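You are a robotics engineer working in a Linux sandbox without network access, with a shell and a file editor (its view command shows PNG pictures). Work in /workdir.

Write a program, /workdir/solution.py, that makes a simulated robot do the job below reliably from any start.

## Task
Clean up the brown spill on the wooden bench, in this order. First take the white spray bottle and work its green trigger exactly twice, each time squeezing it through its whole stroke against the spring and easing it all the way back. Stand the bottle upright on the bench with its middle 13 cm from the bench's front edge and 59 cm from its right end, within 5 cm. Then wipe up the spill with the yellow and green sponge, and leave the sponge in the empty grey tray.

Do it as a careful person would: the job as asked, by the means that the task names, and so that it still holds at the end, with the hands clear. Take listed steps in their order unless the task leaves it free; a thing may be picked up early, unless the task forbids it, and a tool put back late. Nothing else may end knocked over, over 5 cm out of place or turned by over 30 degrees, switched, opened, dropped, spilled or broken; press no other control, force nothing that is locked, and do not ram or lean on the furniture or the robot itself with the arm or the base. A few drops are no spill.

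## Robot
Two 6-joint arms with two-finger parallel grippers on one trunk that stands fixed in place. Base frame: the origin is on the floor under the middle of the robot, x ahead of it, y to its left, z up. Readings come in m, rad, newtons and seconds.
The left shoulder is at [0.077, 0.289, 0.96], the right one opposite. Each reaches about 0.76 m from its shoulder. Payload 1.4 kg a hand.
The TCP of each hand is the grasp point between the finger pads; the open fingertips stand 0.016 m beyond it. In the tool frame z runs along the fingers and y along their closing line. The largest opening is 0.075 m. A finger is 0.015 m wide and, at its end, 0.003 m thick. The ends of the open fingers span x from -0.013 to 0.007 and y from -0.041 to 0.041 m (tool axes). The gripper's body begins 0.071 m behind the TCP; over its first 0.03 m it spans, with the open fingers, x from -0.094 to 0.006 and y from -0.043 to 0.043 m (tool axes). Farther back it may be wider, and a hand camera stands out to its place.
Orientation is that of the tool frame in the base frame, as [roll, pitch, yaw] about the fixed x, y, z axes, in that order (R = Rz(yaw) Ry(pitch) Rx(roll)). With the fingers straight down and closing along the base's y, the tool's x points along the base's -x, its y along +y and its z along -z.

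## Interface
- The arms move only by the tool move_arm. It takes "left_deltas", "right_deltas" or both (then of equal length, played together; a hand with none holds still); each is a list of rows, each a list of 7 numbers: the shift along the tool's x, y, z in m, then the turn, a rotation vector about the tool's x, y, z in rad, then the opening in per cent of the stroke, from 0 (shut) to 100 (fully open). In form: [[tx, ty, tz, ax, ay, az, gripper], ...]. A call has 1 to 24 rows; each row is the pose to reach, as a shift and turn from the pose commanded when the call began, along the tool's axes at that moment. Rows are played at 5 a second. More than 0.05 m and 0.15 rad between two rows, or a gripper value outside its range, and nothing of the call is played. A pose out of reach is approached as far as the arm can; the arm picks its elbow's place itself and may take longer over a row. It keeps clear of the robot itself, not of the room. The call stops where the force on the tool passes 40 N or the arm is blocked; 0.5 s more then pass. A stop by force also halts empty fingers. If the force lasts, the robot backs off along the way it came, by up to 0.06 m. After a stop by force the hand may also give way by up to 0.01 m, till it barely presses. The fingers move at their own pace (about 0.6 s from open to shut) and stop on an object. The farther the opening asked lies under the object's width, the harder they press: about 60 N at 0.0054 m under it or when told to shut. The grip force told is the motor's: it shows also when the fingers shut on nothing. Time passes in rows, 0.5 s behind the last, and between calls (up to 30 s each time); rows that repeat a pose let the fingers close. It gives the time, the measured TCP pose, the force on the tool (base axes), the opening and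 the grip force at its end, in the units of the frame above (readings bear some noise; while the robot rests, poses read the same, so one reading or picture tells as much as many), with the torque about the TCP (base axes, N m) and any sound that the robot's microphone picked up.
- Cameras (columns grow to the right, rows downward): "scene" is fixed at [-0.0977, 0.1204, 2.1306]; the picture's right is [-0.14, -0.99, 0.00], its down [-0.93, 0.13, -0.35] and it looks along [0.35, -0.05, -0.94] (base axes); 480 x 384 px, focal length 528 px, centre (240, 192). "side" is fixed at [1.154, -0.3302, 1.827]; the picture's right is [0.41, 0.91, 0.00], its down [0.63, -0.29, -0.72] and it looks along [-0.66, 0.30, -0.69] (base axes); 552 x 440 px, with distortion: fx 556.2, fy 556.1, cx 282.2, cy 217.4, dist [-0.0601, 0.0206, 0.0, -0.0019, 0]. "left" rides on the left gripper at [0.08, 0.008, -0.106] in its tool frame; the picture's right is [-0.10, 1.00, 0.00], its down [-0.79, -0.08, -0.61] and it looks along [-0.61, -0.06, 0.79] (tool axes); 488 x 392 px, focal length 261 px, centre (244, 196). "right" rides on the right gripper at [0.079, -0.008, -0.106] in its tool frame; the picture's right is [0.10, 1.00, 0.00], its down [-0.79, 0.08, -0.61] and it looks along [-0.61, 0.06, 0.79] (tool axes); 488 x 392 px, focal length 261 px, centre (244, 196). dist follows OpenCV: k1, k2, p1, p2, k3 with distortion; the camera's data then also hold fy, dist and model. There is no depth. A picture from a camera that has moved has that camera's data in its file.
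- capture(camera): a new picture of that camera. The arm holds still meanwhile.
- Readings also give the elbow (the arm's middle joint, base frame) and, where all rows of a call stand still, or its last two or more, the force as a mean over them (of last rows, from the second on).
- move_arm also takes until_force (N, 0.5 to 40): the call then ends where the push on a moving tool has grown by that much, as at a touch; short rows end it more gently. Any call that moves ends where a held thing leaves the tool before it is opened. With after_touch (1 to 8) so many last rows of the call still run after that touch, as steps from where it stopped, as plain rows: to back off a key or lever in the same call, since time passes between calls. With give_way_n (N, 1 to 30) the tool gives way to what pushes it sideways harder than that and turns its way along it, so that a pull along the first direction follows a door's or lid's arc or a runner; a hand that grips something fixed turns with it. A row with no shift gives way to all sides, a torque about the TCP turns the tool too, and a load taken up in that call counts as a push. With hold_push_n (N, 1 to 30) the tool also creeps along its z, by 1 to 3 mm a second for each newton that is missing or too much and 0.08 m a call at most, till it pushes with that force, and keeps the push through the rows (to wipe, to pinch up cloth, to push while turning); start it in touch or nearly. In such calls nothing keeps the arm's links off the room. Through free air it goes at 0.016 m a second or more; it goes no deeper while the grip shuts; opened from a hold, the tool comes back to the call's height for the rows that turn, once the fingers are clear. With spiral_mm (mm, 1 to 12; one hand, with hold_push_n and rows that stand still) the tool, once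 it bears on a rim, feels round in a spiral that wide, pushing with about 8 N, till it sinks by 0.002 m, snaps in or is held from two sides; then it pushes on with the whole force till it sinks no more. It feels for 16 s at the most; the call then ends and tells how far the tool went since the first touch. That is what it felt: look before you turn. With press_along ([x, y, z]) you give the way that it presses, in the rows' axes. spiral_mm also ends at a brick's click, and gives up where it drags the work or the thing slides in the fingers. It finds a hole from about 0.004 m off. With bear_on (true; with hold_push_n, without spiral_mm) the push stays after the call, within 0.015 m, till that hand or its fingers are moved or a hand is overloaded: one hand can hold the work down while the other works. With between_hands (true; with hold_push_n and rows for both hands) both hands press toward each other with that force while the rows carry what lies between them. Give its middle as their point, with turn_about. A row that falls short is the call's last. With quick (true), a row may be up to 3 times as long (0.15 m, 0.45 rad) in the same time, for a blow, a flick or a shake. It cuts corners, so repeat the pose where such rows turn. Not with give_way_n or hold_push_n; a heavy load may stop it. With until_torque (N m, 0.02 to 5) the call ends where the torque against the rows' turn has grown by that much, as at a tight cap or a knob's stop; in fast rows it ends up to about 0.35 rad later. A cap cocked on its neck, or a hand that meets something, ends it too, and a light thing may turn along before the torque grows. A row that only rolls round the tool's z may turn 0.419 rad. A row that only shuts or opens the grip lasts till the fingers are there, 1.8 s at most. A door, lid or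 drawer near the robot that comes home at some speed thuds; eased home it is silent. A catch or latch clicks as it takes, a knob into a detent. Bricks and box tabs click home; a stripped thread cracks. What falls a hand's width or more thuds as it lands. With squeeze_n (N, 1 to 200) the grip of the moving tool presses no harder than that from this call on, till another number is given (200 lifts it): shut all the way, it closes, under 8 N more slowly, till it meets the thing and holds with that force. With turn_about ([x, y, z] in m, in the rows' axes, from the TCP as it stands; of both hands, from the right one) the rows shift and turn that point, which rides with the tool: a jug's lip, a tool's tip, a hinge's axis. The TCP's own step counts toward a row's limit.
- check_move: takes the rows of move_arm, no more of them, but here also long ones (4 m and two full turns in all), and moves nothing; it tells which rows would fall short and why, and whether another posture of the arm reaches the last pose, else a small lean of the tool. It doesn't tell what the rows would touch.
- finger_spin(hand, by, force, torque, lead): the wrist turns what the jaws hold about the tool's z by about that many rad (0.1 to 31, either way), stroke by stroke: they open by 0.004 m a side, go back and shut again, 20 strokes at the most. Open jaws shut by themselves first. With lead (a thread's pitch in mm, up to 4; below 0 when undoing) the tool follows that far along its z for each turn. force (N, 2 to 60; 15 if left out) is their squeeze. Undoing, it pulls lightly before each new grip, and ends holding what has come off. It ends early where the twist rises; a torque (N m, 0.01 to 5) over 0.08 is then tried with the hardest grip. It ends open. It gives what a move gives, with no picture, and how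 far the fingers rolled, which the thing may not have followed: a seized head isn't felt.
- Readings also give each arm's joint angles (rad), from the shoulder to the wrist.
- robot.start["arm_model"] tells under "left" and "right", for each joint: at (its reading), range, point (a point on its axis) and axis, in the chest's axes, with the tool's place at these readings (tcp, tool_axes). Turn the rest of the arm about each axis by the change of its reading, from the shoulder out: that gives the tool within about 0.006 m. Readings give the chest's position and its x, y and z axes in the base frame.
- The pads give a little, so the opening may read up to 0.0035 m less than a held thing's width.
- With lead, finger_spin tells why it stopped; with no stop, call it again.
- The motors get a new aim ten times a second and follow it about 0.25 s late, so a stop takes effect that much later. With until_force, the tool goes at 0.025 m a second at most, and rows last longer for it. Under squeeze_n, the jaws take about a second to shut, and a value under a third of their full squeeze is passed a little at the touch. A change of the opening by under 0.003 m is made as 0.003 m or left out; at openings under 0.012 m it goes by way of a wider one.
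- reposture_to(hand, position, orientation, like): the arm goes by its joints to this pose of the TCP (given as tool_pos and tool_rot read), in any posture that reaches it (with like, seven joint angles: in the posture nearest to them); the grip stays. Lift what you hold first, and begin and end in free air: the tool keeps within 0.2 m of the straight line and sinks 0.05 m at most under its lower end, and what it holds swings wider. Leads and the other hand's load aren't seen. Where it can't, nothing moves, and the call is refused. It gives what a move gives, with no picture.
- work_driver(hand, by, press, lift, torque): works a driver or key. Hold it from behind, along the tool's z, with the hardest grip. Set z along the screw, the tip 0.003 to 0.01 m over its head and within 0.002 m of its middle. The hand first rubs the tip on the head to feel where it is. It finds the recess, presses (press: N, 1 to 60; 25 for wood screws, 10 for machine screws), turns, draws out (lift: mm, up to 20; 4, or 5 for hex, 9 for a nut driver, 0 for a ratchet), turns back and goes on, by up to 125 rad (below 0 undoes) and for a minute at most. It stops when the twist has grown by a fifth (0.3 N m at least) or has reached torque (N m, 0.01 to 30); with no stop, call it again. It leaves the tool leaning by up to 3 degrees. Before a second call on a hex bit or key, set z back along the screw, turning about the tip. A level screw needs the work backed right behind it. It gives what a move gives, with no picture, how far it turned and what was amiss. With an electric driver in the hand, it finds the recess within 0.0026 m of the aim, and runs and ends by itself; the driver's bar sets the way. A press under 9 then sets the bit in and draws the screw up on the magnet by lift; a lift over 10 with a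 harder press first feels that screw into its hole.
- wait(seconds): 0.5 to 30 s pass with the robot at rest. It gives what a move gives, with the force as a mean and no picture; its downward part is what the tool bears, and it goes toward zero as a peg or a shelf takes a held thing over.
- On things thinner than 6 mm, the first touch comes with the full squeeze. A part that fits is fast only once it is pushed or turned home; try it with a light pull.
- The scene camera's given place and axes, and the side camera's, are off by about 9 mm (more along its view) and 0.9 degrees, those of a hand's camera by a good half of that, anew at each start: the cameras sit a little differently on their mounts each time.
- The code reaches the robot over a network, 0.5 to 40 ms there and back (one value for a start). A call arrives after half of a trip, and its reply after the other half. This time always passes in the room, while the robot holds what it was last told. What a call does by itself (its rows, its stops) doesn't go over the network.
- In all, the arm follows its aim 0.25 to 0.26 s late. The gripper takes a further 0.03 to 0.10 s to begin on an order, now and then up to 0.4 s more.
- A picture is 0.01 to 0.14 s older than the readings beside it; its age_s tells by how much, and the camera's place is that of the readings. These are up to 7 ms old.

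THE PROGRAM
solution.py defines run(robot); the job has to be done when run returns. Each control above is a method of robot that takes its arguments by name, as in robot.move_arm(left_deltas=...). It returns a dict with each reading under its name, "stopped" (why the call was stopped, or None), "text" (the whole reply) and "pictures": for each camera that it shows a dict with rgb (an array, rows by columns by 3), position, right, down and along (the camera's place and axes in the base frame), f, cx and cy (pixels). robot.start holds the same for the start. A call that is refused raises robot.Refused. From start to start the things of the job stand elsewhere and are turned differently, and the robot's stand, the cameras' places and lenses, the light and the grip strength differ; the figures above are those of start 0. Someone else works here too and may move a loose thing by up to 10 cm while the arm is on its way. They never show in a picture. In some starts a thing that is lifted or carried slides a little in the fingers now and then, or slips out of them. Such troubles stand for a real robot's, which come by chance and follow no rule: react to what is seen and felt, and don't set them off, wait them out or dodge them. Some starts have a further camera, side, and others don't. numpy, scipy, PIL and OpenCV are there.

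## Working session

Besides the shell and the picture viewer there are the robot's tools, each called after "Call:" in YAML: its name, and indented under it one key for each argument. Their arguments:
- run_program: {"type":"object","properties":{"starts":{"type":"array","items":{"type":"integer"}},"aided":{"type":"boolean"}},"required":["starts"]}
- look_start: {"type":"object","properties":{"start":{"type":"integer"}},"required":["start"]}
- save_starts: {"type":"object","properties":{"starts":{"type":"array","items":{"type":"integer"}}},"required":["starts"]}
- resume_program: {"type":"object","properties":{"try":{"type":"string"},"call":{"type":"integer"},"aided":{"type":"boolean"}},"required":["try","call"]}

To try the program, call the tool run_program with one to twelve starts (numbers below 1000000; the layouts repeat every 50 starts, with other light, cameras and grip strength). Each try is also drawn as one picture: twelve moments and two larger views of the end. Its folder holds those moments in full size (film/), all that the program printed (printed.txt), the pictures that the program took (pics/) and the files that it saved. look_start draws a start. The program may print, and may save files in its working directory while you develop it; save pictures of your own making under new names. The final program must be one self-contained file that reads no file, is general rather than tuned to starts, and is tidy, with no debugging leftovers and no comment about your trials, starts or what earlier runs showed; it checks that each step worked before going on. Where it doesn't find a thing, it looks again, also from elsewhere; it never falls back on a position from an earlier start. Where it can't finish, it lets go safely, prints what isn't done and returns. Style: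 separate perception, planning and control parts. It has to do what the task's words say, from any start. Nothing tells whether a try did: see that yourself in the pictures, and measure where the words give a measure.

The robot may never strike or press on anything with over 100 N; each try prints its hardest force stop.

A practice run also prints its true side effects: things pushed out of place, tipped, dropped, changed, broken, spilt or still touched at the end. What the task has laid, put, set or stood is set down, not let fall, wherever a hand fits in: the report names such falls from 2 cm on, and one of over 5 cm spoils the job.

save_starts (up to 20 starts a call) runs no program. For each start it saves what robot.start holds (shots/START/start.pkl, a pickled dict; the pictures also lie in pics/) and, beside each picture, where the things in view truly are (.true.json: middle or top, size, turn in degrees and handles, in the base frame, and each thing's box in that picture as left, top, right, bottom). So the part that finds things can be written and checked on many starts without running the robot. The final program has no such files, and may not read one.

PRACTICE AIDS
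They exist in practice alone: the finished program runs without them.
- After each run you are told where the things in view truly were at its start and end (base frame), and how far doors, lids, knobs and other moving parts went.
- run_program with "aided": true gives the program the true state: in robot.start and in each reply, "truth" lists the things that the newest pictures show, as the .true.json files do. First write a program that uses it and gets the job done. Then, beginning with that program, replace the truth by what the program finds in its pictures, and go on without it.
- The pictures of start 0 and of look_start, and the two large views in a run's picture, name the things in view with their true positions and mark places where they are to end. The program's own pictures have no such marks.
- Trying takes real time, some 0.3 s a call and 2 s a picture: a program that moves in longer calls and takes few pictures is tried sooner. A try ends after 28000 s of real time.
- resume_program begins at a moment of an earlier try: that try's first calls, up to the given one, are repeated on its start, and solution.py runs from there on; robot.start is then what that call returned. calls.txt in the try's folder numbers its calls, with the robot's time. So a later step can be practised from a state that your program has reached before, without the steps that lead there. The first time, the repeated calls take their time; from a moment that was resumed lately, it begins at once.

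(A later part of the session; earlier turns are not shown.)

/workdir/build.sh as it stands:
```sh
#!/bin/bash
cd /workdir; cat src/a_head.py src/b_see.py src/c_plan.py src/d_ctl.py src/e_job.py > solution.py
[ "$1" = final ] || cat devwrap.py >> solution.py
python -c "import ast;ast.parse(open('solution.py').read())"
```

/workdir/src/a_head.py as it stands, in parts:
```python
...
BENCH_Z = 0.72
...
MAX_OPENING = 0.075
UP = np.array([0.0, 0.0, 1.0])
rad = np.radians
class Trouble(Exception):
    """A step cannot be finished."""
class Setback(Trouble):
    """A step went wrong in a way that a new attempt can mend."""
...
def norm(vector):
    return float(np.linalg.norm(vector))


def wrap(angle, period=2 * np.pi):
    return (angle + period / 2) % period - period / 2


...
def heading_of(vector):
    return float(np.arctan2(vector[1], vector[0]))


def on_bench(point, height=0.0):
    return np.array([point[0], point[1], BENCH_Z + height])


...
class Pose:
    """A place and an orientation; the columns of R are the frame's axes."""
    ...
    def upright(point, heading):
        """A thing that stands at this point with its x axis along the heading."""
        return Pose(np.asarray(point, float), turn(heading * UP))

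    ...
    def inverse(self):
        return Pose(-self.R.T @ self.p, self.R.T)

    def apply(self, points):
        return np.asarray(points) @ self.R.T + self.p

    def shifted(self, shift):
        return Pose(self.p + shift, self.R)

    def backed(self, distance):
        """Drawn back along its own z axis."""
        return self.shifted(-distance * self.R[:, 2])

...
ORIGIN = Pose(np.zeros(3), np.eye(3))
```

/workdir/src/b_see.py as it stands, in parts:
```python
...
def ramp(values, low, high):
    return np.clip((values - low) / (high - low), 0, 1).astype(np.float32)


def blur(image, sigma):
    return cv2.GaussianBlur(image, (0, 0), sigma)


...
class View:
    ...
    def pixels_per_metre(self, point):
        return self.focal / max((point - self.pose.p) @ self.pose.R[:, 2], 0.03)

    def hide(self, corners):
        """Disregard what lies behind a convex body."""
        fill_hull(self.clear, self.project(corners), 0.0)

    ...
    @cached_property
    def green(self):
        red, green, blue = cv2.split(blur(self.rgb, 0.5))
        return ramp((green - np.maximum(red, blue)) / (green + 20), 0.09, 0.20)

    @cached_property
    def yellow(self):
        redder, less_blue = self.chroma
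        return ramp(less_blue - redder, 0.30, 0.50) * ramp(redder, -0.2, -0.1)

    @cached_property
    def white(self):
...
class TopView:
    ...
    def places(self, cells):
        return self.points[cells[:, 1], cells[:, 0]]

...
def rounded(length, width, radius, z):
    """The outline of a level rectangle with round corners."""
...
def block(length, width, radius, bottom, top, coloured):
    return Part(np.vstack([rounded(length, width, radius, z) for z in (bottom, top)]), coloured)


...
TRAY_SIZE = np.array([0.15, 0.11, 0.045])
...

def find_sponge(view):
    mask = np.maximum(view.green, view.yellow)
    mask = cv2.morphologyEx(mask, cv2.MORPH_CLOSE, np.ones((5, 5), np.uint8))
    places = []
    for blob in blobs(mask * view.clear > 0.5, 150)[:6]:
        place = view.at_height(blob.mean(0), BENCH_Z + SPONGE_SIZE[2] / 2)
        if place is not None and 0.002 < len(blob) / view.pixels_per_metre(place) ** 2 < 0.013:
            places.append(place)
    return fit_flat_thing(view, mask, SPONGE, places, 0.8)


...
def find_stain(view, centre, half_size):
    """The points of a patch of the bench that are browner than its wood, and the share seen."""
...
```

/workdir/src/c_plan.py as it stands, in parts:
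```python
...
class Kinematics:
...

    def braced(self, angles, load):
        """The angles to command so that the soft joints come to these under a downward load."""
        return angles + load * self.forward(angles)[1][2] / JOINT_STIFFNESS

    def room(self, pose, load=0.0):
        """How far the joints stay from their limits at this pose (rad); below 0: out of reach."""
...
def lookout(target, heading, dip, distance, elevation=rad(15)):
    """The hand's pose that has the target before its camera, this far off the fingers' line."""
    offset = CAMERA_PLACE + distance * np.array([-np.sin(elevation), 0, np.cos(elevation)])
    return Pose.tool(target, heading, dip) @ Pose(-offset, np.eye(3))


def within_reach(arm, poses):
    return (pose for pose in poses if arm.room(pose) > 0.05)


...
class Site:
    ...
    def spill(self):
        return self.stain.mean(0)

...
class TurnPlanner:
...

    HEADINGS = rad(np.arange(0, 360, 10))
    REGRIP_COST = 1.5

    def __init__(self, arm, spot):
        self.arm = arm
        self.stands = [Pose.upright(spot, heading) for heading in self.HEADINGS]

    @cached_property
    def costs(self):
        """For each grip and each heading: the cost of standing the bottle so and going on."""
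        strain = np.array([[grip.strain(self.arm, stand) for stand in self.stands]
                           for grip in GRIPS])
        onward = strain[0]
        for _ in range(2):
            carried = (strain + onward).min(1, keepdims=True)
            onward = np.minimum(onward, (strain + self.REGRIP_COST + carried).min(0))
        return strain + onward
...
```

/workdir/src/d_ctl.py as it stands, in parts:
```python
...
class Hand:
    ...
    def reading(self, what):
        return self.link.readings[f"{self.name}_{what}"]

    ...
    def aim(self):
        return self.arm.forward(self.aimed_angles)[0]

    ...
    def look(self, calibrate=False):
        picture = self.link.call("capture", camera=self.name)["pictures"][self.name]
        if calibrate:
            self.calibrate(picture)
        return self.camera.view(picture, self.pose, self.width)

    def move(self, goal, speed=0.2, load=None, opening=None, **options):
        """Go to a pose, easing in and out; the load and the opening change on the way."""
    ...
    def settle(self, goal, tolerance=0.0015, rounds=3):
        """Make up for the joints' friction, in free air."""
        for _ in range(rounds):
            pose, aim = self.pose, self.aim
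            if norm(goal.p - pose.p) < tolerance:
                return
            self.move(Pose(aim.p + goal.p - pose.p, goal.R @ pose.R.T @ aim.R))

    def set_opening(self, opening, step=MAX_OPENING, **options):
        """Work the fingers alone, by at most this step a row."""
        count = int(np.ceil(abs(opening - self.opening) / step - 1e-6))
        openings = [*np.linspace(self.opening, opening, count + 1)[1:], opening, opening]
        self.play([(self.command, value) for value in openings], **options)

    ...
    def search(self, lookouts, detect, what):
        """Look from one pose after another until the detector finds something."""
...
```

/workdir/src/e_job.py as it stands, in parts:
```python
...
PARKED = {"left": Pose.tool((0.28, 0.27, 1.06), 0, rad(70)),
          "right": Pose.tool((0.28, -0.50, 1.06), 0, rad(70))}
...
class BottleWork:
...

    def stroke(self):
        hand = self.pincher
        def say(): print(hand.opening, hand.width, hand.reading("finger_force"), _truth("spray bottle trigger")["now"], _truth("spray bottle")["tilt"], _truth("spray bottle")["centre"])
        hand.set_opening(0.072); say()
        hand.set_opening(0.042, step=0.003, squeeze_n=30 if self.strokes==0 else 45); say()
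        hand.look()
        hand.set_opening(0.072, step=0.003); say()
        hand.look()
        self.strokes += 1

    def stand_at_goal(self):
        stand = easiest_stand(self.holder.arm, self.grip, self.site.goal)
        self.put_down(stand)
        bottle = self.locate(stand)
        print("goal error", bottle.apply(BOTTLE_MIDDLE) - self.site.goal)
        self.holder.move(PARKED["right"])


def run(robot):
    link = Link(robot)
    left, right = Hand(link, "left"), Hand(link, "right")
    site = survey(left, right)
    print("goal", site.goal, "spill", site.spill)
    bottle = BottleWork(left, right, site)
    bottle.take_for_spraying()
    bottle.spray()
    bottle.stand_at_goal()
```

```bash
cd /workdir && python - <<'EOF'
s=open('src/b_see.py').read()
a=s.index('    def green(self):'); b=s.index('    @cached_property\n    def yellow')
s=s[:a]+'''    def green(self):
        """The share of each pixel that is green: at a rim, relative to the green beside it."""
        red, green, blue = cv2.split(blur(self.rgb, 0.5))
        sure = (green - np.maximum(red, blue)) / (green + 20) > 0.14
        excess = green - (red + blue) / 2
        beside = cv2.dilate(excess * sure, np.ones((5, 5), np.uint8))
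        rim = ramp(excess / np.maximum(beside, 1), 0.2, 0.8) * (beside > 0)
        return np.maximum(rim, cv2.erode(np.uint8(sure), np.ones((3, 3), np.uint8)))

'''+s[b:]
s=s.replace('''def find_sponge(view):
''','''def find_sponge(view, front_x):
''')
s=s.replace('''        if place is not None and 0.002 < len(blob) / view.pixels_per_metre(place) ** 2 < 0.013:
            places.append(place)''','''        if place is not None and -0.03 < place[0] - front_x < 0.36:
            if 0.002 < len(blob) / view.pixels_per_metre(place) ** 2 < 0.013:
                places.append(place)''')
open('src/b_see.py','w').write(s)

s=open('src/c_plan.py').read().rstrip('\n')
s+='''


SPONGE_DIP = rad(60)
SPONGE_GRIP = np.array([-0.008, 0.0, 0.027])
WIPING_PUSH = 5.0
TRAY_FLOOR = 0.004


def sponge_tool(arm, sponge, load=0.0):
    """The hand's pose on the sponge, as steep as the reach allows; None if out of reach."""
    for dip in SPONGE_DIP - rad(np.arange(0, 16, 3)):
        tool = Pose.tool(sponge.apply(SPONGE_GRIP), sponge.heading, dip)
        if min(arm.room(tool, load), arm.room(tool.shifted(0.06 * UP))) > 0.03:
            return tool
    return None


def bench_lookouts(arm, site, ys):
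    """Views of the bench from high up."""
    for distance, y in itertools.product((0.40, 0.30), ys):
        target = on_bench((site.front + 0.13, y))
        headings = arm.heading_to(target) + rad([0, -25, 25])
        yield from within_reach(arm, (lookout(target, heading, rad(62), distance)
                                      for heading in headings))


def close_ups(arm, target, distance, elevation=rad(15)):
    """Views of a place on the bench, the steepest first."""
    choices = itertools.product(rad([66, 58, 50, 42]), arm.heading_to(target) + rad([0, -25, 25]))
    return within_reach(arm, (lookout(target, heading, dip, distance, elevation)
                              for dip, heading in choices))


def sponge_to_hand(arm, sponge):
    """The sponge's pose with its x axis pointing away from the arm."""
    ahead = arm.heading_to(sponge.p)
    return Pose.upright(sponge.p, ahead + wrap(sponge.heading - ahead, np.pi))


def wiping_path(arm, stain):
    """Poses of the sponge that sweep sideways over the stain, to and fro."""
    middle = stain.mean(0)
    frame = Pose.upright(middle, arm.heading_to(middle))
    ahead, across, _ = np.abs(frame.inverse().apply(stain)).max(0)
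    ahead, across = max(ahead - 0.025, 0.008), across + 0.02
    offsets = [(-ahead, 1), (-ahead, -1), (0, 1), (ahead, -1), (ahead, 1), (0, -1), (0, 1), (0, 0)]
    return [Pose(frame.apply((x, side * across, 0)), frame.R) for x, side in offsets]


def place_in_tray(arm, tray):
    """The sponge's pose in the tray that leaves it and the fingers most room."""
    outline = np.vstack([rounded(0.09, 0.06, 0.008, 0), rounded(0.04, 0.09, 0.004, 0)])

    def clearance(heading):
        turned = Pose.upright(ORIGIN.p, heading - tray.heading).apply(outline)
        return (TRAY_SIZE / 2 - np.abs(turned).max(0))[:2].min()

    headings = arm.heading_to(tray.p) + rad(np.arange(-75, 76, 3))
    for heading in sorted(headings, key=clearance, reverse=True):
        sponge = Pose.upright(tray.p + TRAY_FLOOR * UP, heading)
        if sponge_tool(arm, sponge):
            return sponge
    raise Trouble("the tray is out of reach")


'''
s=s.replace('''    def braced(self''','''    def heading_to(self, point):
        return heading_of(point - self.points[0])

    def braced(self''')
open('src/c_plan.py','w').write(s)

s=open('src/e_job.py').read()
a=s.index("    def stroke(self):"); b=s.index("    def stand_at_goal")
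s=s[:a]+'''    def stroke(self):
        hand = self.pincher
        hand.set_opening(0.072)
        hand.set_opening(0.042, step=0.003, squeeze_n=30)
        print("stroke", hand.width, hand.reading("finger_force"), hand.link.readings.get("heard"))
        hand.set_opening(0.072, step=0.003)
        self.strokes += 1

'''+s[b:]
a=s.index("def run(robot):")
s=s[:a]+'''class SpongeWork:
    """The left hand wipes with the sponge and lays it in the tray."""

    def __init__(self, hand, site):
        self.hand, self.site = hand, site
        self.width = None
        self.rise = 0.0

    def locate(self, detect, what, ys, distance, elevation):
        hand = self.hand
        for _ in range(3):
            rough = hand.search(bench_lookouts(hand.arm, self.site, ys), detect, what).pose
            for pose in itertools.islice(close_ups(hand.arm, rough.p, distance, elevation), 2):
                hand.move(pose)
                seen = detect(hand.look())
                if seen and norm(seen.pose.p - rough.p) < 0.05:
                    return seen.pose
        raise Trouble(f"{what} could not be seen clearly")

    def find_sponge(self, view):
        return find_sponge(view, self.site.front)

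    def find_tray(self, view):
        if self.width:
            view.hide(self.hand.pose.apply(self.outline))
        return find_tray(view, self.site.front)

    def take(self):
        hand = self.hand
        y = self.site.spill[1]
        sponge = self.locate(self.find_sponge, "the sponge", (y + 0.18, y, y + 0.36), 0.24, rad(15))
        for standoff in (0.08, 0.04):
            sponge = sponge_to_hand(hand.arm, sponge)
            tool = sponge_tool(hand.arm, sponge)
            if tool is None:
                raise Trouble("the sponge is out of reach")
            hand.move(tool.backed(standoff), speed=0.15)
            hand.settle(tool.backed(standoff), tolerance=0.003)
            seen = self.find_sponge(hand.look())
            if seen is None or norm(seen.pose.p - sponge.p) > 0.025:
                raise Setback("the sponge is not where it was")
            sponge = seen.pose
        sponge = sponge_to_hand(hand.arm, sponge)
        tool = sponge_tool(hand.arm, sponge) or tool
        hand.move(tool, speed=0.08)
        hand.settle(tool, tolerance=0.003)
        hand.set_opening(0.04, step=0.005, squeeze_n=12)
        print("sponge", hand.width, hand.reading("finger_force"))
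        self.width, self.rise = hand.width, sponge.p[2] - BENCH_Z
        self.outline = (hand.pose.inverse() @ sponge).apply(block(0.1, 0.07, 0.008, -0.004, 0.036, True).corners)
        hand.move(hand.aim.shifted(0.03 * UP), speed=0.1)
        hand.look()
        print("sponge", hand.width, hand.reading("finger_force"))

    def tool_for(self, sponge, load=0.0):
        tool = sponge_tool(self.hand.arm, Pose(on_bench(sponge.p, self.rise), sponge.R), load)
        if tool is None:
            raise Trouble("the place is out of reach")
        return tool

    def wipe(self):
        hand, stain = self.hand, self.site.stain
        for _ in range(3):
            path = [self.tool_for(pose, -WIPING_PUSH) for pose in wiping_path(hand.arm, stain)]
            hand.move(path[0].shifted(0.03 * UP))
            hand.move(path[0], speed=0.08, load=-WIPING_PUSH)
            for tool in path[1:]:
                hand.move(tool, speed=0.12)
            hand.look()
            hand.move(hand.aim.shifted(0.03 * UP), speed=0.1, load=0.0)
            hand.move(next(close_ups(hand.arm, self.site.spill, 0.3, rad(10))))
            view = hand.look()
            view.hide(hand.pose.apply(self.outline))
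            patches, seen = find_stain(view, self.site.spill, (0.065, 0.075))
            print("left", [len(p) for p in patches], seen)
            if not patches:
                return

    def put_away(self):
        hand = self.hand
        y = self.site.spill[1]
        tray = self.locate(self.find_tray, "the tray", (y + 0.36, y + 0.2, y + 0.5), 0.33, rad(10))
        tool = sponge_tool(hand.arm, place_in_tray(hand.arm, tray))
        above = tool.shifted(0.06 * UP)
        hand.move(above, speed=0.15)
        hand.settle(above, tolerance=0.003)
        self.find_tray(hand.look())
        hand.move(tool, speed=0.06)
        hand.move(tool, speed=0.06, load=-1.5)
        hand.set_opening(0.068, step=0.004)
        self.width = None
        hand.move(above, speed=0.08, load=0.0)
        hand.move(next(close_ups(hand.arm, tray.p, 0.3)), opening=MAX_OPENING)
        view = hand.look()
        self.find_tray(view)
        self.find_sponge(view)
        hand.move(PARKED["left"])


'''+s[a:]+'''    sponge = SpongeWork(left, site)
    sponge.take()
    sponge.wipe()
    sponge.put_away()
'''
open('src/e_job.py','w').write(s)
EOF
./build.sh
```

```text
(no output)
```

Call:
run_program:
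  starts: [1]
  aided: true

```text
start 1: the program ran to its end; ended at 155 s after 86 calls; force stops 0; side effects: sponge is still touched; sponge was laid on the spill, not wiped over it; picture: runs/011_start1/film.png
truly, at the start (base frame, m): spray bottle trigger middle [0.59, -0.19, 0.945], turned to -0.0 degrees (shut 0.0, open 20.0); spray bottle middle [0.563, -0.214, 0.855], turned -139.0 degrees; bench front strip top [0.5, 0.0, 0.72], turned -90.0 degrees; sponge middle [0.521, 0.062, 0.736]; fittings tray middle [0.528, 0.36, 0.742], turned 64.0 degrees
truly, at the end (base frame, m): spray bottle trigger middle [0.531, -0.319, 0.945], turned to -0.0 degrees (shut 0.0, open 20.0); spray bottle middle [0.496, -0.307, 0.855], turned 161.0 degrees; bench front strip top [0.5, 0.0, 0.72], turned -90.0 degrees; sponge middle [0.524, 0.062, 0.737]; fittings tray middle [0.528, 0.36, 0.742], turned 64.0 degrees; screwdriver battery middle [0.721, 0.26, 0.741], turned 8.0 degrees; padded batten middle [0.8, -0.005, 0.743], turned -91.0 degrees; cordless screwdriver middle [0.711, 0.336, 0.741], turned 8.0 degrees; screwdriver reverse button middle [0.707, 0.358, 0.763], slid to -0.0 (shut 0.0, open 0.003); screwdriver forward button middle [0.704, 0.38, 0.763], slid to -0.0 (shut 0.0, open 0.003); screwdriver bit holder middle [0.697, 0.43, 0.741], turned to 0.0 degrees (shut 0.0, open 360.0); left door panel middle [0.796, -0.275, 0.78], turned 1.0 degrees
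truly, parts that move: spray bottle trigger turns from 0 (shut) to 20 (open) degrees: -0 at the start, -0 to 20 on the way, -0 at the end; screwdriver reverse button slides from 0 (shut) to 3 (open) mm: -0 at the start, -0 to -0 on the way, -0 at the end; screwdriver forward button slides from 0 (shut) to 3 (open) mm: -0 at the start, -0 to -0 on the way, -0 at the end; screwdriver bit holder turns from 0 (shut) to 360 (open) degrees: 0 at the start, 0 to 0 on the way, 0 at the end
goal [ 0.4993 -0.3101  0.72  ] spill [ 0.5211 -0.0524  0.72  ]
   # 55 heard: click
stroke 0.0526 26.3 click
   # 58 heard: click
stroke 0.0526 26.4 click
goal error [ 0.0057 -0.0004  0.1328]
   #STOP 86 stopped in row 8 (left hand): the held thing left the tool; the commanded pose is now the measured one
   # 86 stopped in row 8 (left hand): the held thing left the tool; the commanded pose is now the measured one
Traceback (most recent call last):
  File "solution.py", line 1411, in run
    try: _run(_REC)
         ~~~~^^^^^^
  File "solution.py", line 1369, in run
    sponge.take()
    ~~~~~~~~~~~^^
  File "solution.py", line 1306, in take
    hand.set_opening(0.04, step=0.005, squeeze_n=12)
    ~~~~~~~~~~~~~~~~^^^^^^^^^^^^^^^^^^^^^^^^^^^^^^^^
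  File "solution.py", line 1066, in set_opening
    self.play([(self.command, value) for value in openings], **options)
    ~~~~~~~~~^^^^^^^^^^^^^^^^^^^^^^^^^^^^^^^^^^^^^^^^^^^^^^^^^^^^^^^^^^
  File "solution.py", line 1047, in play
    raise Setback(f"the {self.name} hand was stopped: {reply['stopped']}")
<run_path>.Setback: the left hand was stopped: stopped in row 8 (left hand): the held thing left the tool; the commanded pose is now the measured one
```

```bash
cd /workdir && wc -l src/*.py && cat src/a_head.py src/d_ctl.py
```

```text
  123 src/a_head.py
  504 src/b_see.py
  293 src/c_plan.py
  162 src/d_ctl.py
  289 src/e_job.py
 1371 total
"""Clean up a spill on a bench: spray twice, stand the bottle aside, wipe, put the sponge in the tray.

The right hand holds the bottle by its head while the left hand pinches the trigger against the
collar. The left hand then wipes. Things are located by fitting their shapes to the pictures of
the hand cameras, always once more from close by before they are touched.

Parts: geometry, perception, planning, control, the job.
"""

import itertools
from dataclasses import dataclass
from functools import cached_property

import cv2
import numpy as np
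from scipy.spatial.transform import Rotation

BENCH_Z = 0.72
GOAL_FROM_FRONT = 0.13
GOAL_FROM_RIGHT = 0.59
STROKES = 2
MAX_OPENING = 0.075
UP = np.array([0.0, 0.0, 1.0])
rad = np.radians


class Trouble(Exception):
    """A step cannot be finished."""


class Setback(Trouble):
    """A step went wrong in a way that a new attempt can mend."""


# ======================================================================================
# Geometry
# ======================================================================================


def norm(vector):
    return float(np.linalg.norm(vector))


def wrap(angle, period=2 * np.pi):
    return (angle + period / 2) % period - period / 2


def along(heading):
    """The level unit vector with this heading."""
    return np.array([np.cos(heading), np.sin(heading), 0.0])


def heading_of(vector):
    return float(np.arctan2(vector[1], vector[0]))


def on_bench(point, height=0.0):
    return np.array([point[0], point[1], BENCH_Z + height])


def turn(rotation_vector):
    return cv2.Rodrigues(np.asarray(rotation_vector, float))[0]


def turn_vector(matrix):
    return Rotation.from_matrix(matrix).as_rotvec()


@dataclass(frozen=True, eq=False)
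class Pose:
    """A place and an orientation; the columns of R are the frame's axes."""

    p: np.ndarray
    R: np.ndarray

    @staticmethod
    def upright(point, heading):
        """A thing that stands at this point with its x axis along the heading."""
        return Pose(np.asarray(point, float), turn(heading * UP))

    @staticmethod
    def tool(point, heading, dip):
        """A hand whose fingers point along the heading, dip below level and close level."""
        z = along(heading) * np.cos(dip) - UP * np.sin(dip)
        y = along(heading + np.pi / 2)
        return Pose(np.asarray(point, float), np.column_stack([np.cross(y, z), y, z]))

    def __matmul__(self, other):
        return Pose(self.p + self.R @ other.p, self.R @ other.R)

    def inverse(self):
        return Pose(-self.R.T @ self.p, self.R.T)

    def apply(self, points):
        return np.asarray(points) @ self.R.T + self.p

    def shifted(self, shift):
        return Pose(self.p + shift, self.R)

    def backed(self, distance):
        """Drawn back along its own z axis."""
        return self.shifted(-distance * self.R[:, 2])

    def towards(self, other, share):
        swing = turn(share * turn_vector(other.R @ self.R.T))
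        return Pose(self.p + share * (other.p - self.p), swing @ self.R)

    def gap(self, other):
        """Distance and angle to another pose."""
        return norm(other.p - self.p), norm(turn_vector(other.R @ self.R.T))

    @property
    def heading(self):
        return heading_of(self.R[:, 0])

    @property
    def lean(self):
        return float(np.arccos(np.clip(self.R[2, 2], -1, 1)))


ORIGIN = Pose(np.zeros(3), np.eye(3))


# ======================================================================================
# Control
# ======================================================================================


class Link:
    """The robot, with its newest readings."""

    def __init__(self, robot):
        self.robot = robot
        self.readings = robot.start

    def call(self, name, **arguments):
        try:
            reply = getattr(self.robot, name)(**arguments)
        except self.robot.Refused as refusal:
            raise Trouble(f"the robot refused {name}: {refusal}") from refusal
        if "left_tool_pos" in reply:
            self.readings = reply
        return reply


class Hand:
    """One arm with its gripper and camera. It keeps track of the pose it has commanded."""

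    ROWS_PER_CALL = 24

    def __init__(self, link, name):
        start = link.readings
        self.link, self.name = link, name
        chest = Pose(np.array(start["chest position"]), np.array(start["chest axes"]).T)
        self.arm = Kinematics(start["arm_model"][name], chest)
        self.camera = HandCamera(start["pictures"][name], self.pose_as_read)
        self.command, self.aimed_angles = self.pose_as_read, self.angles
        self.opening = MAX_OPENING
        self.load = 0.0
        self.calibrate(start["pictures"][name])

    def reading(self, what):
        return self.link.readings[f"{self.name}_{what}"]

    @property
    def width(self):
        return self.reading("gripper_width")

    @property
    def angles(self):
        return np.array(self.reading("joint angles"))[self.arm.joints]

    @property
    def pose_as_read(self):
        axes = Rotation.from_euler("xyz", self.reading("tool_rot")).as_matrix()
        return Pose(np.array(self.reading("tool_pos")), axes)

    @property
    def pose(self):
        """The reading, corrected for the joints' offsets."""
        true, read = self.arm.forward(self.angles)[0], self.arm.as_read(self.angles)[0]
        return true @ read.inverse() @ self.pose_as_read

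    @property
    def aim(self):
        return self.arm.forward(self.aimed_angles)[0]

    def calibrate(self, picture):
        self.camera.calibrate(picture)
        seen = misalignment(self.camera.view(picture, self.pose_as_read, self.width))
        if seen:
            self.arm.learn(self.angles, *seen)

    def look(self, calibrate=False):
        picture = self.link.call("capture", camera=self.name)["pictures"][self.name]
        if calibrate:
            self.calibrate(picture)
        return self.camera.view(picture, self.pose, self.width)

    def move(self, goal, speed=0.2, load=None, opening=None, **options):
        """Go to a pose, easing in and out; the load and the opening change on the way."""
        distance, angle = self.aim.gap(goal)
        load = self.load if load is None else load
        opening = self.opening if opening is None else opening
        effort = distance + 0.3 * angle + 0.005 * abs(load - self.load)
        count = int(np.ceil(1.4 * 5 * effort / speed)) + 1
        shares = np.linspace(0, 1, count + 1)[1:]
        shares = 0.2 * shares + 0.4 * (1 - np.cos(np.pi * shares))
        path = self.path_to(goal, shares)
        loads = self.load + shares * (load - self.load)
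        openings = self.opening + shares * (opening - self.opening)
        self.follow(path, loads, openings, **options)

    def path_to(self, goal, shares):
        """Joint angles along the straight line, or evenly between both ends if that is barred."""
        path, aim = [self.aimed_angles], self.aim
        for share in shares:
            path.append(self.arm.solve(aim.towards(goal, share), path[-1]))
            if path[-1] is None:
                last = self.arm.solve(goal)
                if last is None:
                    raise Setback(f"the {self.name} hand cannot reach {np.round(goal.p, 2)}")
                return [path[0] + part * (last - path[0]) for part in shares]
        return path[1:]

    def follow(self, path, loads, openings, **options):
        """Play a path of joint angles."""
        steps, previous = [], self.command
        for angles, load, opening in zip(path, loads, openings):
            command = self.arm.as_read(self.arm.braced(angles, load))[0]
            distance, angle = previous.gap(command)
            count = int(max(distance / 0.045, angle / 0.135)) + 1
            steps += [(previous.towards(command, (i + 1) / count), opening) for i in range(count)]
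            previous = command
        self.aimed_angles, self.load = path[-1], loads[-1]
        for first in range(0, len(steps), self.ROWS_PER_CALL):
            self.play(steps[first:first + self.ROWS_PER_CALL], **options)

    def play(self, steps, **options):
        """Send one call of commanded poses, each with its opening."""
        rows = []
        for command, opening in steps:
            local = self.command.inverse() @ command
            per_cent = np.clip(100 * opening / MAX_OPENING, 0, 100)
            rows.append([float(value) for value in (*local.p, *turn_vector(local.R), per_cent)])
        reply = self.link.call("move_arm", **{f"{self.name}_deltas": rows}, **options)
        self.command, self.opening = steps[-1]
        if reply["stopped"]:
            self.forget_command()
            raise Setback(f"the {self.name} hand was stopped: {reply['stopped']}")

    def forget_command(self):
        """Infer the commanded pose from the readings, as after a stop."""
        self.aimed_angles = self.angles
        self.command = self.arm.as_read(self.arm.braced(self.angles, self.load))[0]

    def settle(self, goal, tolerance=0.0015, rounds=3):
        """Make up for the joints' friction, in free air."""
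        for _ in range(rounds):
            pose, aim = self.pose, self.aim
            if norm(goal.p - pose.p) < tolerance:
                return
            self.move(Pose(aim.p + goal.p - pose.p, goal.R @ pose.R.T @ aim.R))

    def set_opening(self, opening, step=MAX_OPENING, **options):
        """Work the fingers alone, by at most this step a row."""
        count = int(np.ceil(abs(opening - self.opening) / step - 1e-6))
        openings = [*np.linspace(self.opening, opening, count + 1)[1:], opening, opening]
        self.play([(self.command, value) for value in openings], **options)

    def rise_to(self, height, **options):
        """Go straight up, unless the hand is that high over the bench already."""
        if self.aim.p[2] < BENCH_Z + height - 0.002:
            self.move(Pose(on_bench(self.aim.p, height), self.aim.R), **options)

    def search(self, lookouts, detect, what):
        """Look from one pose after another until the detector finds something."""
        for pose in lookouts:
            self.move(pose)
            found = detect(self.look(calibrate=True))
            if found is not None:
                return found
        raise Trouble(f"{what} was not found")
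```

```bash
cd /workdir && cat src/e_job.py
```

```text
# ======================================================================================
# The job
# ======================================================================================

PARKED = {"left": Pose.tool((0.28, 0.27, 1.06), 0, rad(70)),
          "right": Pose.tool((0.28, -0.50, 1.06), 0, rad(70))}
OVER_BOTTLE = 0.33
CARRY_HEIGHT = 0.022


def measure_corner(hand):
    """The bench's front right corner, from a far and a close look that agree."""
    far_lookouts = [Pose.tool((x, y, 1.05), rad(heading), rad(dip)) for x, y, heading, dip in (
        (0.36, -0.58, -60, 62), (0.40, -0.62, -75, 55), (0.30, -0.45, -45, 60),
        (0.42, -0.40, -65, 70), (0.25, -0.65, -30, 55))]
    for far in far_lookouts:
        hand.move(far)
        rough = find_corner(hand.look(calibrate=True), (0.4, -0.85), (0.25, 0.35))
        if rough is None:
            continue
        for close in itertools.islice(corner_lookouts(hand.arm, rough), 2):
            hand.move(close)
            corner = find_corner(hand.look(calibrate=True), rough + (0.02, 0.02, 0), (0.13, 0.13))
            if corner is not None and norm(corner - rough) < 0.06:
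                hand.move(far)
                return corner
    raise Trouble("the bench's front right corner was not found")


def survey(left, right):
    """Find the bench's edges and the spill."""
    for hand in (left, right):
        hand.move(Pose.tool((0.9 * hand.aim.p[0], hand.aim.p[1], 1.06), 0, rad(70)))
    front, right_end, _ = measure_corner(right)

    def spill_in(view):
        patches, _ = find_stain(view, (front + 0.12, 0.05), (0.1, 0.3))
        return patches[0] if patches and len(patches[0]) > 300 else None

    lookouts = [lookout(on_bench((front + 0.13, y)), rad(heading), rad(65), 0.42)
                for y, heading in ((0.1, -20), (0.0, -45), (0.2, 0), (-0.05, -20))]
    stain = left.search(within_reach(left.arm, lookouts), spill_in, "the spill")
    left.move(PARKED["left"])
    left.look(calibrate=True)
    return Site(front, right_end, stain)


def close_in(hand, grip, bottle, standoffs, spread=NEAR):
    """Approach a grip, looking and correcting at each distance. Gives the bottle as last seen."""
    for standoff in standoffs:
        goal = grip.on(bottle).backed(standoff)
        hand.move(goal, speed=0.12, opening=grip.opening)
        hand.settle(goal)
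        seen = track_bottle(hand.look(), bottle, spread)
        if seen is None:
            raise Setback("the bottle is not where it was")
        bottle, spread = seen.pose, NEAR
    goal = grip.on(bottle)
    hand.move(goal, speed=0.08)
    hand.settle(goal)
    return bottle


class BottleWork:
    """The right hand holds and moves the bottle; the left hand works its trigger."""

    def __init__(self, left, right, site):
        self.pincher, self.holder, self.site = left, right, site
        self.planner = TurnPlanner(right.arm, site.spraying.p)
        self.grip = None
        self.grip_height = 0.0
        self.strokes = 0

    def locate(self, guess=None):
        """The standing bottle, confirmed by a close look."""
        hand = self.holder
        for attempt in range(6):
            if guess is None:
                guess = hand.search(bottle_lookouts(hand.arm, self.site), find_bottle,
                                    "the standing bottle").pose
            close_ups = list(itertools.islice(bottle_close_ups(hand.arm, guess), 1 + attempt // 2))
            if not close_ups:
                raise Trouble("the bottle is out of reach")
            hand.move(close_ups[-1])
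            seen = find_bottle(hand.look(calibrate=True))
            if seen is None:
                guess = None
                continue
            distance = norm(seen.pose.apply(COLLAR) - guess.apply(COLLAR))
            if distance < 0.045 and abs(wrap(seen.pose.heading - guess.heading)) < rad(20):
                return seen.pose
            guess = seen.pose
        raise Trouble("the bottle could not be seen clearly")

    def take(self, grip, bottle):
        hand = self.holder
        ready = grip.on(bottle).backed(STANDOFF)
        hand.move(Pose(on_bench(ready.p, OVER_BOTTLE), ready.R))
        close_in(hand, grip, bottle, (STANDOFF, 0.035))
        hand.set_opening(grip.width + 0.012)
        hand.set_opening(0.0, step=0.004)
        self.grip, self.grip_height = grip, hand.pose.p[2] - BENCH_Z
        self.check_hold()
        hand.move(hand.aim, speed=0.08, load=BOTTLE_WEIGHT)
        lifted = Pose(on_bench(hand.aim.p, self.grip_height + CARRY_HEIGHT), hand.aim.R)
        hand.move(lifted, speed=0.08)
        hand.settle(lifted, tolerance=0.004)
        self.check_hold()

    def check_hold(self):
        if abs(self.holder.width - self.grip.width) > 0.005:
            raise Setback("the bottle is not in the hand")

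    def tool_for(self, stand, lift):
        tool = self.grip.on(stand)
        return Pose(on_bench(tool.p, self.grip_height + lift), tool.R)

    def carry_to(self, stand):
        goal = self.tool_for(stand, CARRY_HEIGHT)
        self.holder.move(goal, speed=0.12)
        self.holder.settle(goal, tolerance=0.004)
        self.check_hold()

    def put_down(self, stand):
        self.carry_to(stand)
        self.holder.move(self.tool_for(stand, 0.0), speed=0.05)
        self.holder.move(self.tool_for(stand, -0.002), speed=0.06, load=0.0)
        self.let_go()

    def let_go(self):
        hand = self.holder
        hand.set_opening(self.grip.opening, step=0.005)
        hand.move(hand.aim.backed(STANDOFF), speed=0.1)
        hand.rise_to(OVER_BOTTLE, opening=MAX_OPENING)
        self.grip = None

    def take_for_spraying(self):
        """Get hold of the bottle's head from behind, standing it down turned where need be."""
        stand = None
        for _ in range(5):
            bottle = self.locate(stand)
            grip, stand = self.planner.next_step(bottle)
            self.take(grip, bottle)
            if stand is None:
                return
            self.put_down(stand)
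        raise Trouble("the bottle could not be turned to the hand")

    def spray(self):
        self.carry_to(self.site.spraying)
        bottle = self.holder.pose @ self.grip.tool.inverse()
        hand = self.pincher
        ready = PINCH.on(bottle).backed(0.09)
        hand.move(ready.shifted((0, 0.1, 0.05)))
        bottle = close_in(hand, PINCH, bottle, (0.09, 0.05, 0.025), ROUGH)
        while self.strokes < STROKES:
            self.stroke()
        hand.move(hand.aim.backed(0.09), speed=0.1)
        hand.move(ready.shifted((0, 0.1, 0.05)))
        hand.move(PARKED["left"])

    def stroke(self):
        hand = self.pincher
        hand.set_opening(0.072)
        hand.set_opening(0.042, step=0.003, squeeze_n=30)
        print("stroke", hand.width, hand.reading("finger_force"), hand.link.readings.get("heard"))
        hand.set_opening(0.072, step=0.003)
        self.strokes += 1

    def stand_at_goal(self):
        stand = easiest_stand(self.holder.arm, self.grip, self.site.goal)
        self.put_down(stand)
        bottle = self.locate(stand)
        print("goal error", bottle.apply(BOTTLE_MIDDLE) - self.site.goal)
        self.holder.move(PARKED["right"])


class SpongeWork:
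    """The left hand wipes with the sponge and lays it in the tray."""

    def __init__(self, hand, site):
        self.hand, self.site = hand, site
        self.width = None
        self.rise = 0.0

    def locate(self, detect, what, ys, distance, elevation):
        hand = self.hand
        for _ in range(3):
            rough = hand.search(bench_lookouts(hand.arm, self.site, ys), detect, what).pose
            for pose in itertools.islice(close_ups(hand.arm, rough.p, distance, elevation), 2):
                hand.move(pose)
                seen = detect(hand.look())
                if seen and norm(seen.pose.p - rough.p) < 0.05:
                    return seen.pose
        raise Trouble(f"{what} could not be seen clearly")

    def find_sponge(self, view):
        return find_sponge(view, self.site.front)

    def find_tray(self, view):
        if self.width:
            view.hide(self.hand.pose.apply(self.outline))
        return find_tray(view, self.site.front)

    def take(self):
        hand = self.hand
        y = self.site.spill[1]
        sponge = self.locate(self.find_sponge, "the sponge", (y + 0.18, y, y + 0.36), 0.24, rad(15))
        for standoff in (0.08, 0.04):
            sponge = sponge_to_hand(hand.arm, sponge)
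            tool = sponge_tool(hand.arm, sponge)
            if tool is None:
                raise Trouble("the sponge is out of reach")
            hand.move(tool.backed(standoff), speed=0.15)
            hand.settle(tool.backed(standoff), tolerance=0.003)
            seen = self.find_sponge(hand.look())
            if seen is None or norm(seen.pose.p - sponge.p) > 0.025:
                raise Setback("the sponge is not where it was")
            sponge = seen.pose
        sponge = sponge_to_hand(hand.arm, sponge)
        tool = sponge_tool(hand.arm, sponge) or tool
        hand.move(tool, speed=0.08)
        hand.settle(tool, tolerance=0.003)
        hand.set_opening(0.04, step=0.005, squeeze_n=12)
        print("sponge", hand.width, hand.reading("finger_force"))
        self.width, self.rise = hand.width, sponge.p[2] - BENCH_Z
        self.outline = (hand.pose.inverse() @ sponge).apply(block(0.1, 0.07, 0.008, -0.004, 0.036, True).corners)
        hand.move(hand.aim.shifted(0.03 * UP), speed=0.1)
        hand.look()
        print("sponge", hand.width, hand.reading("finger_force"))

    def tool_for(self, sponge, load=0.0):
        tool = sponge_tool(self.hand.arm, Pose(on_bench(sponge.p, self.rise), sponge.R), load)
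        if tool is None:
            raise Trouble("the place is out of reach")
        return tool

    def wipe(self):
        hand, stain = self.hand, self.site.stain
        for _ in range(3):
            path = [self.tool_for(pose, -WIPING_PUSH) for pose in wiping_path(hand.arm, stain)]
            hand.move(path[0].shifted(0.03 * UP))
            hand.move(path[0], speed=0.08, load=-WIPING_PUSH)
            for tool in path[1:]:
                hand.move(tool, speed=0.12)
            hand.look()
            hand.move(hand.aim.shifted(0.03 * UP), speed=0.1, load=0.0)
            hand.move(next(close_ups(hand.arm, self.site.spill, 0.3, rad(10))))
            view = hand.look()
            view.hide(hand.pose.apply(self.outline))
            patches, seen = find_stain(view, self.site.spill, (0.065, 0.075))
            print("left", [len(p) for p in patches], seen)
            if not patches:
                return

    def put_away(self):
        hand = self.hand
        y = self.site.spill[1]
        tray = self.locate(self.find_tray, "the tray", (y + 0.36, y + 0.2, y + 0.5), 0.33, rad(10))
        tool = sponge_tool(hand.arm, place_in_tray(hand.arm, tray))
        above = tool.shifted(0.06 * UP)
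        hand.move(above, speed=0.15)
        hand.settle(above, tolerance=0.003)
        self.find_tray(hand.look())
        hand.move(tool, speed=0.06)
        hand.move(tool, speed=0.06, load=-1.5)
        hand.set_opening(0.068, step=0.004)
        self.width = None
        hand.move(above, speed=0.08, load=0.0)
        hand.move(next(close_ups(hand.arm, tray.p, 0.3)), opening=MAX_OPENING)
        view = hand.look()
        self.find_tray(view)
        self.find_sponge(view)
        hand.move(PARKED["left"])


def run(robot):
    link = Link(robot)
    left, right = Hand(link, "left"), Hand(link, "right")
    site = survey(left, right)
    print("goal", site.goal, "spill", site.spill)
    bottle = BottleWork(left, right, site)
    bottle.take_for_spraying()
    bottle.spray()
    bottle.stand_at_goal()
    sponge = SpongeWork(left, site)
    sponge.take()
    sponge.wipe()
    sponge.put_away()
```

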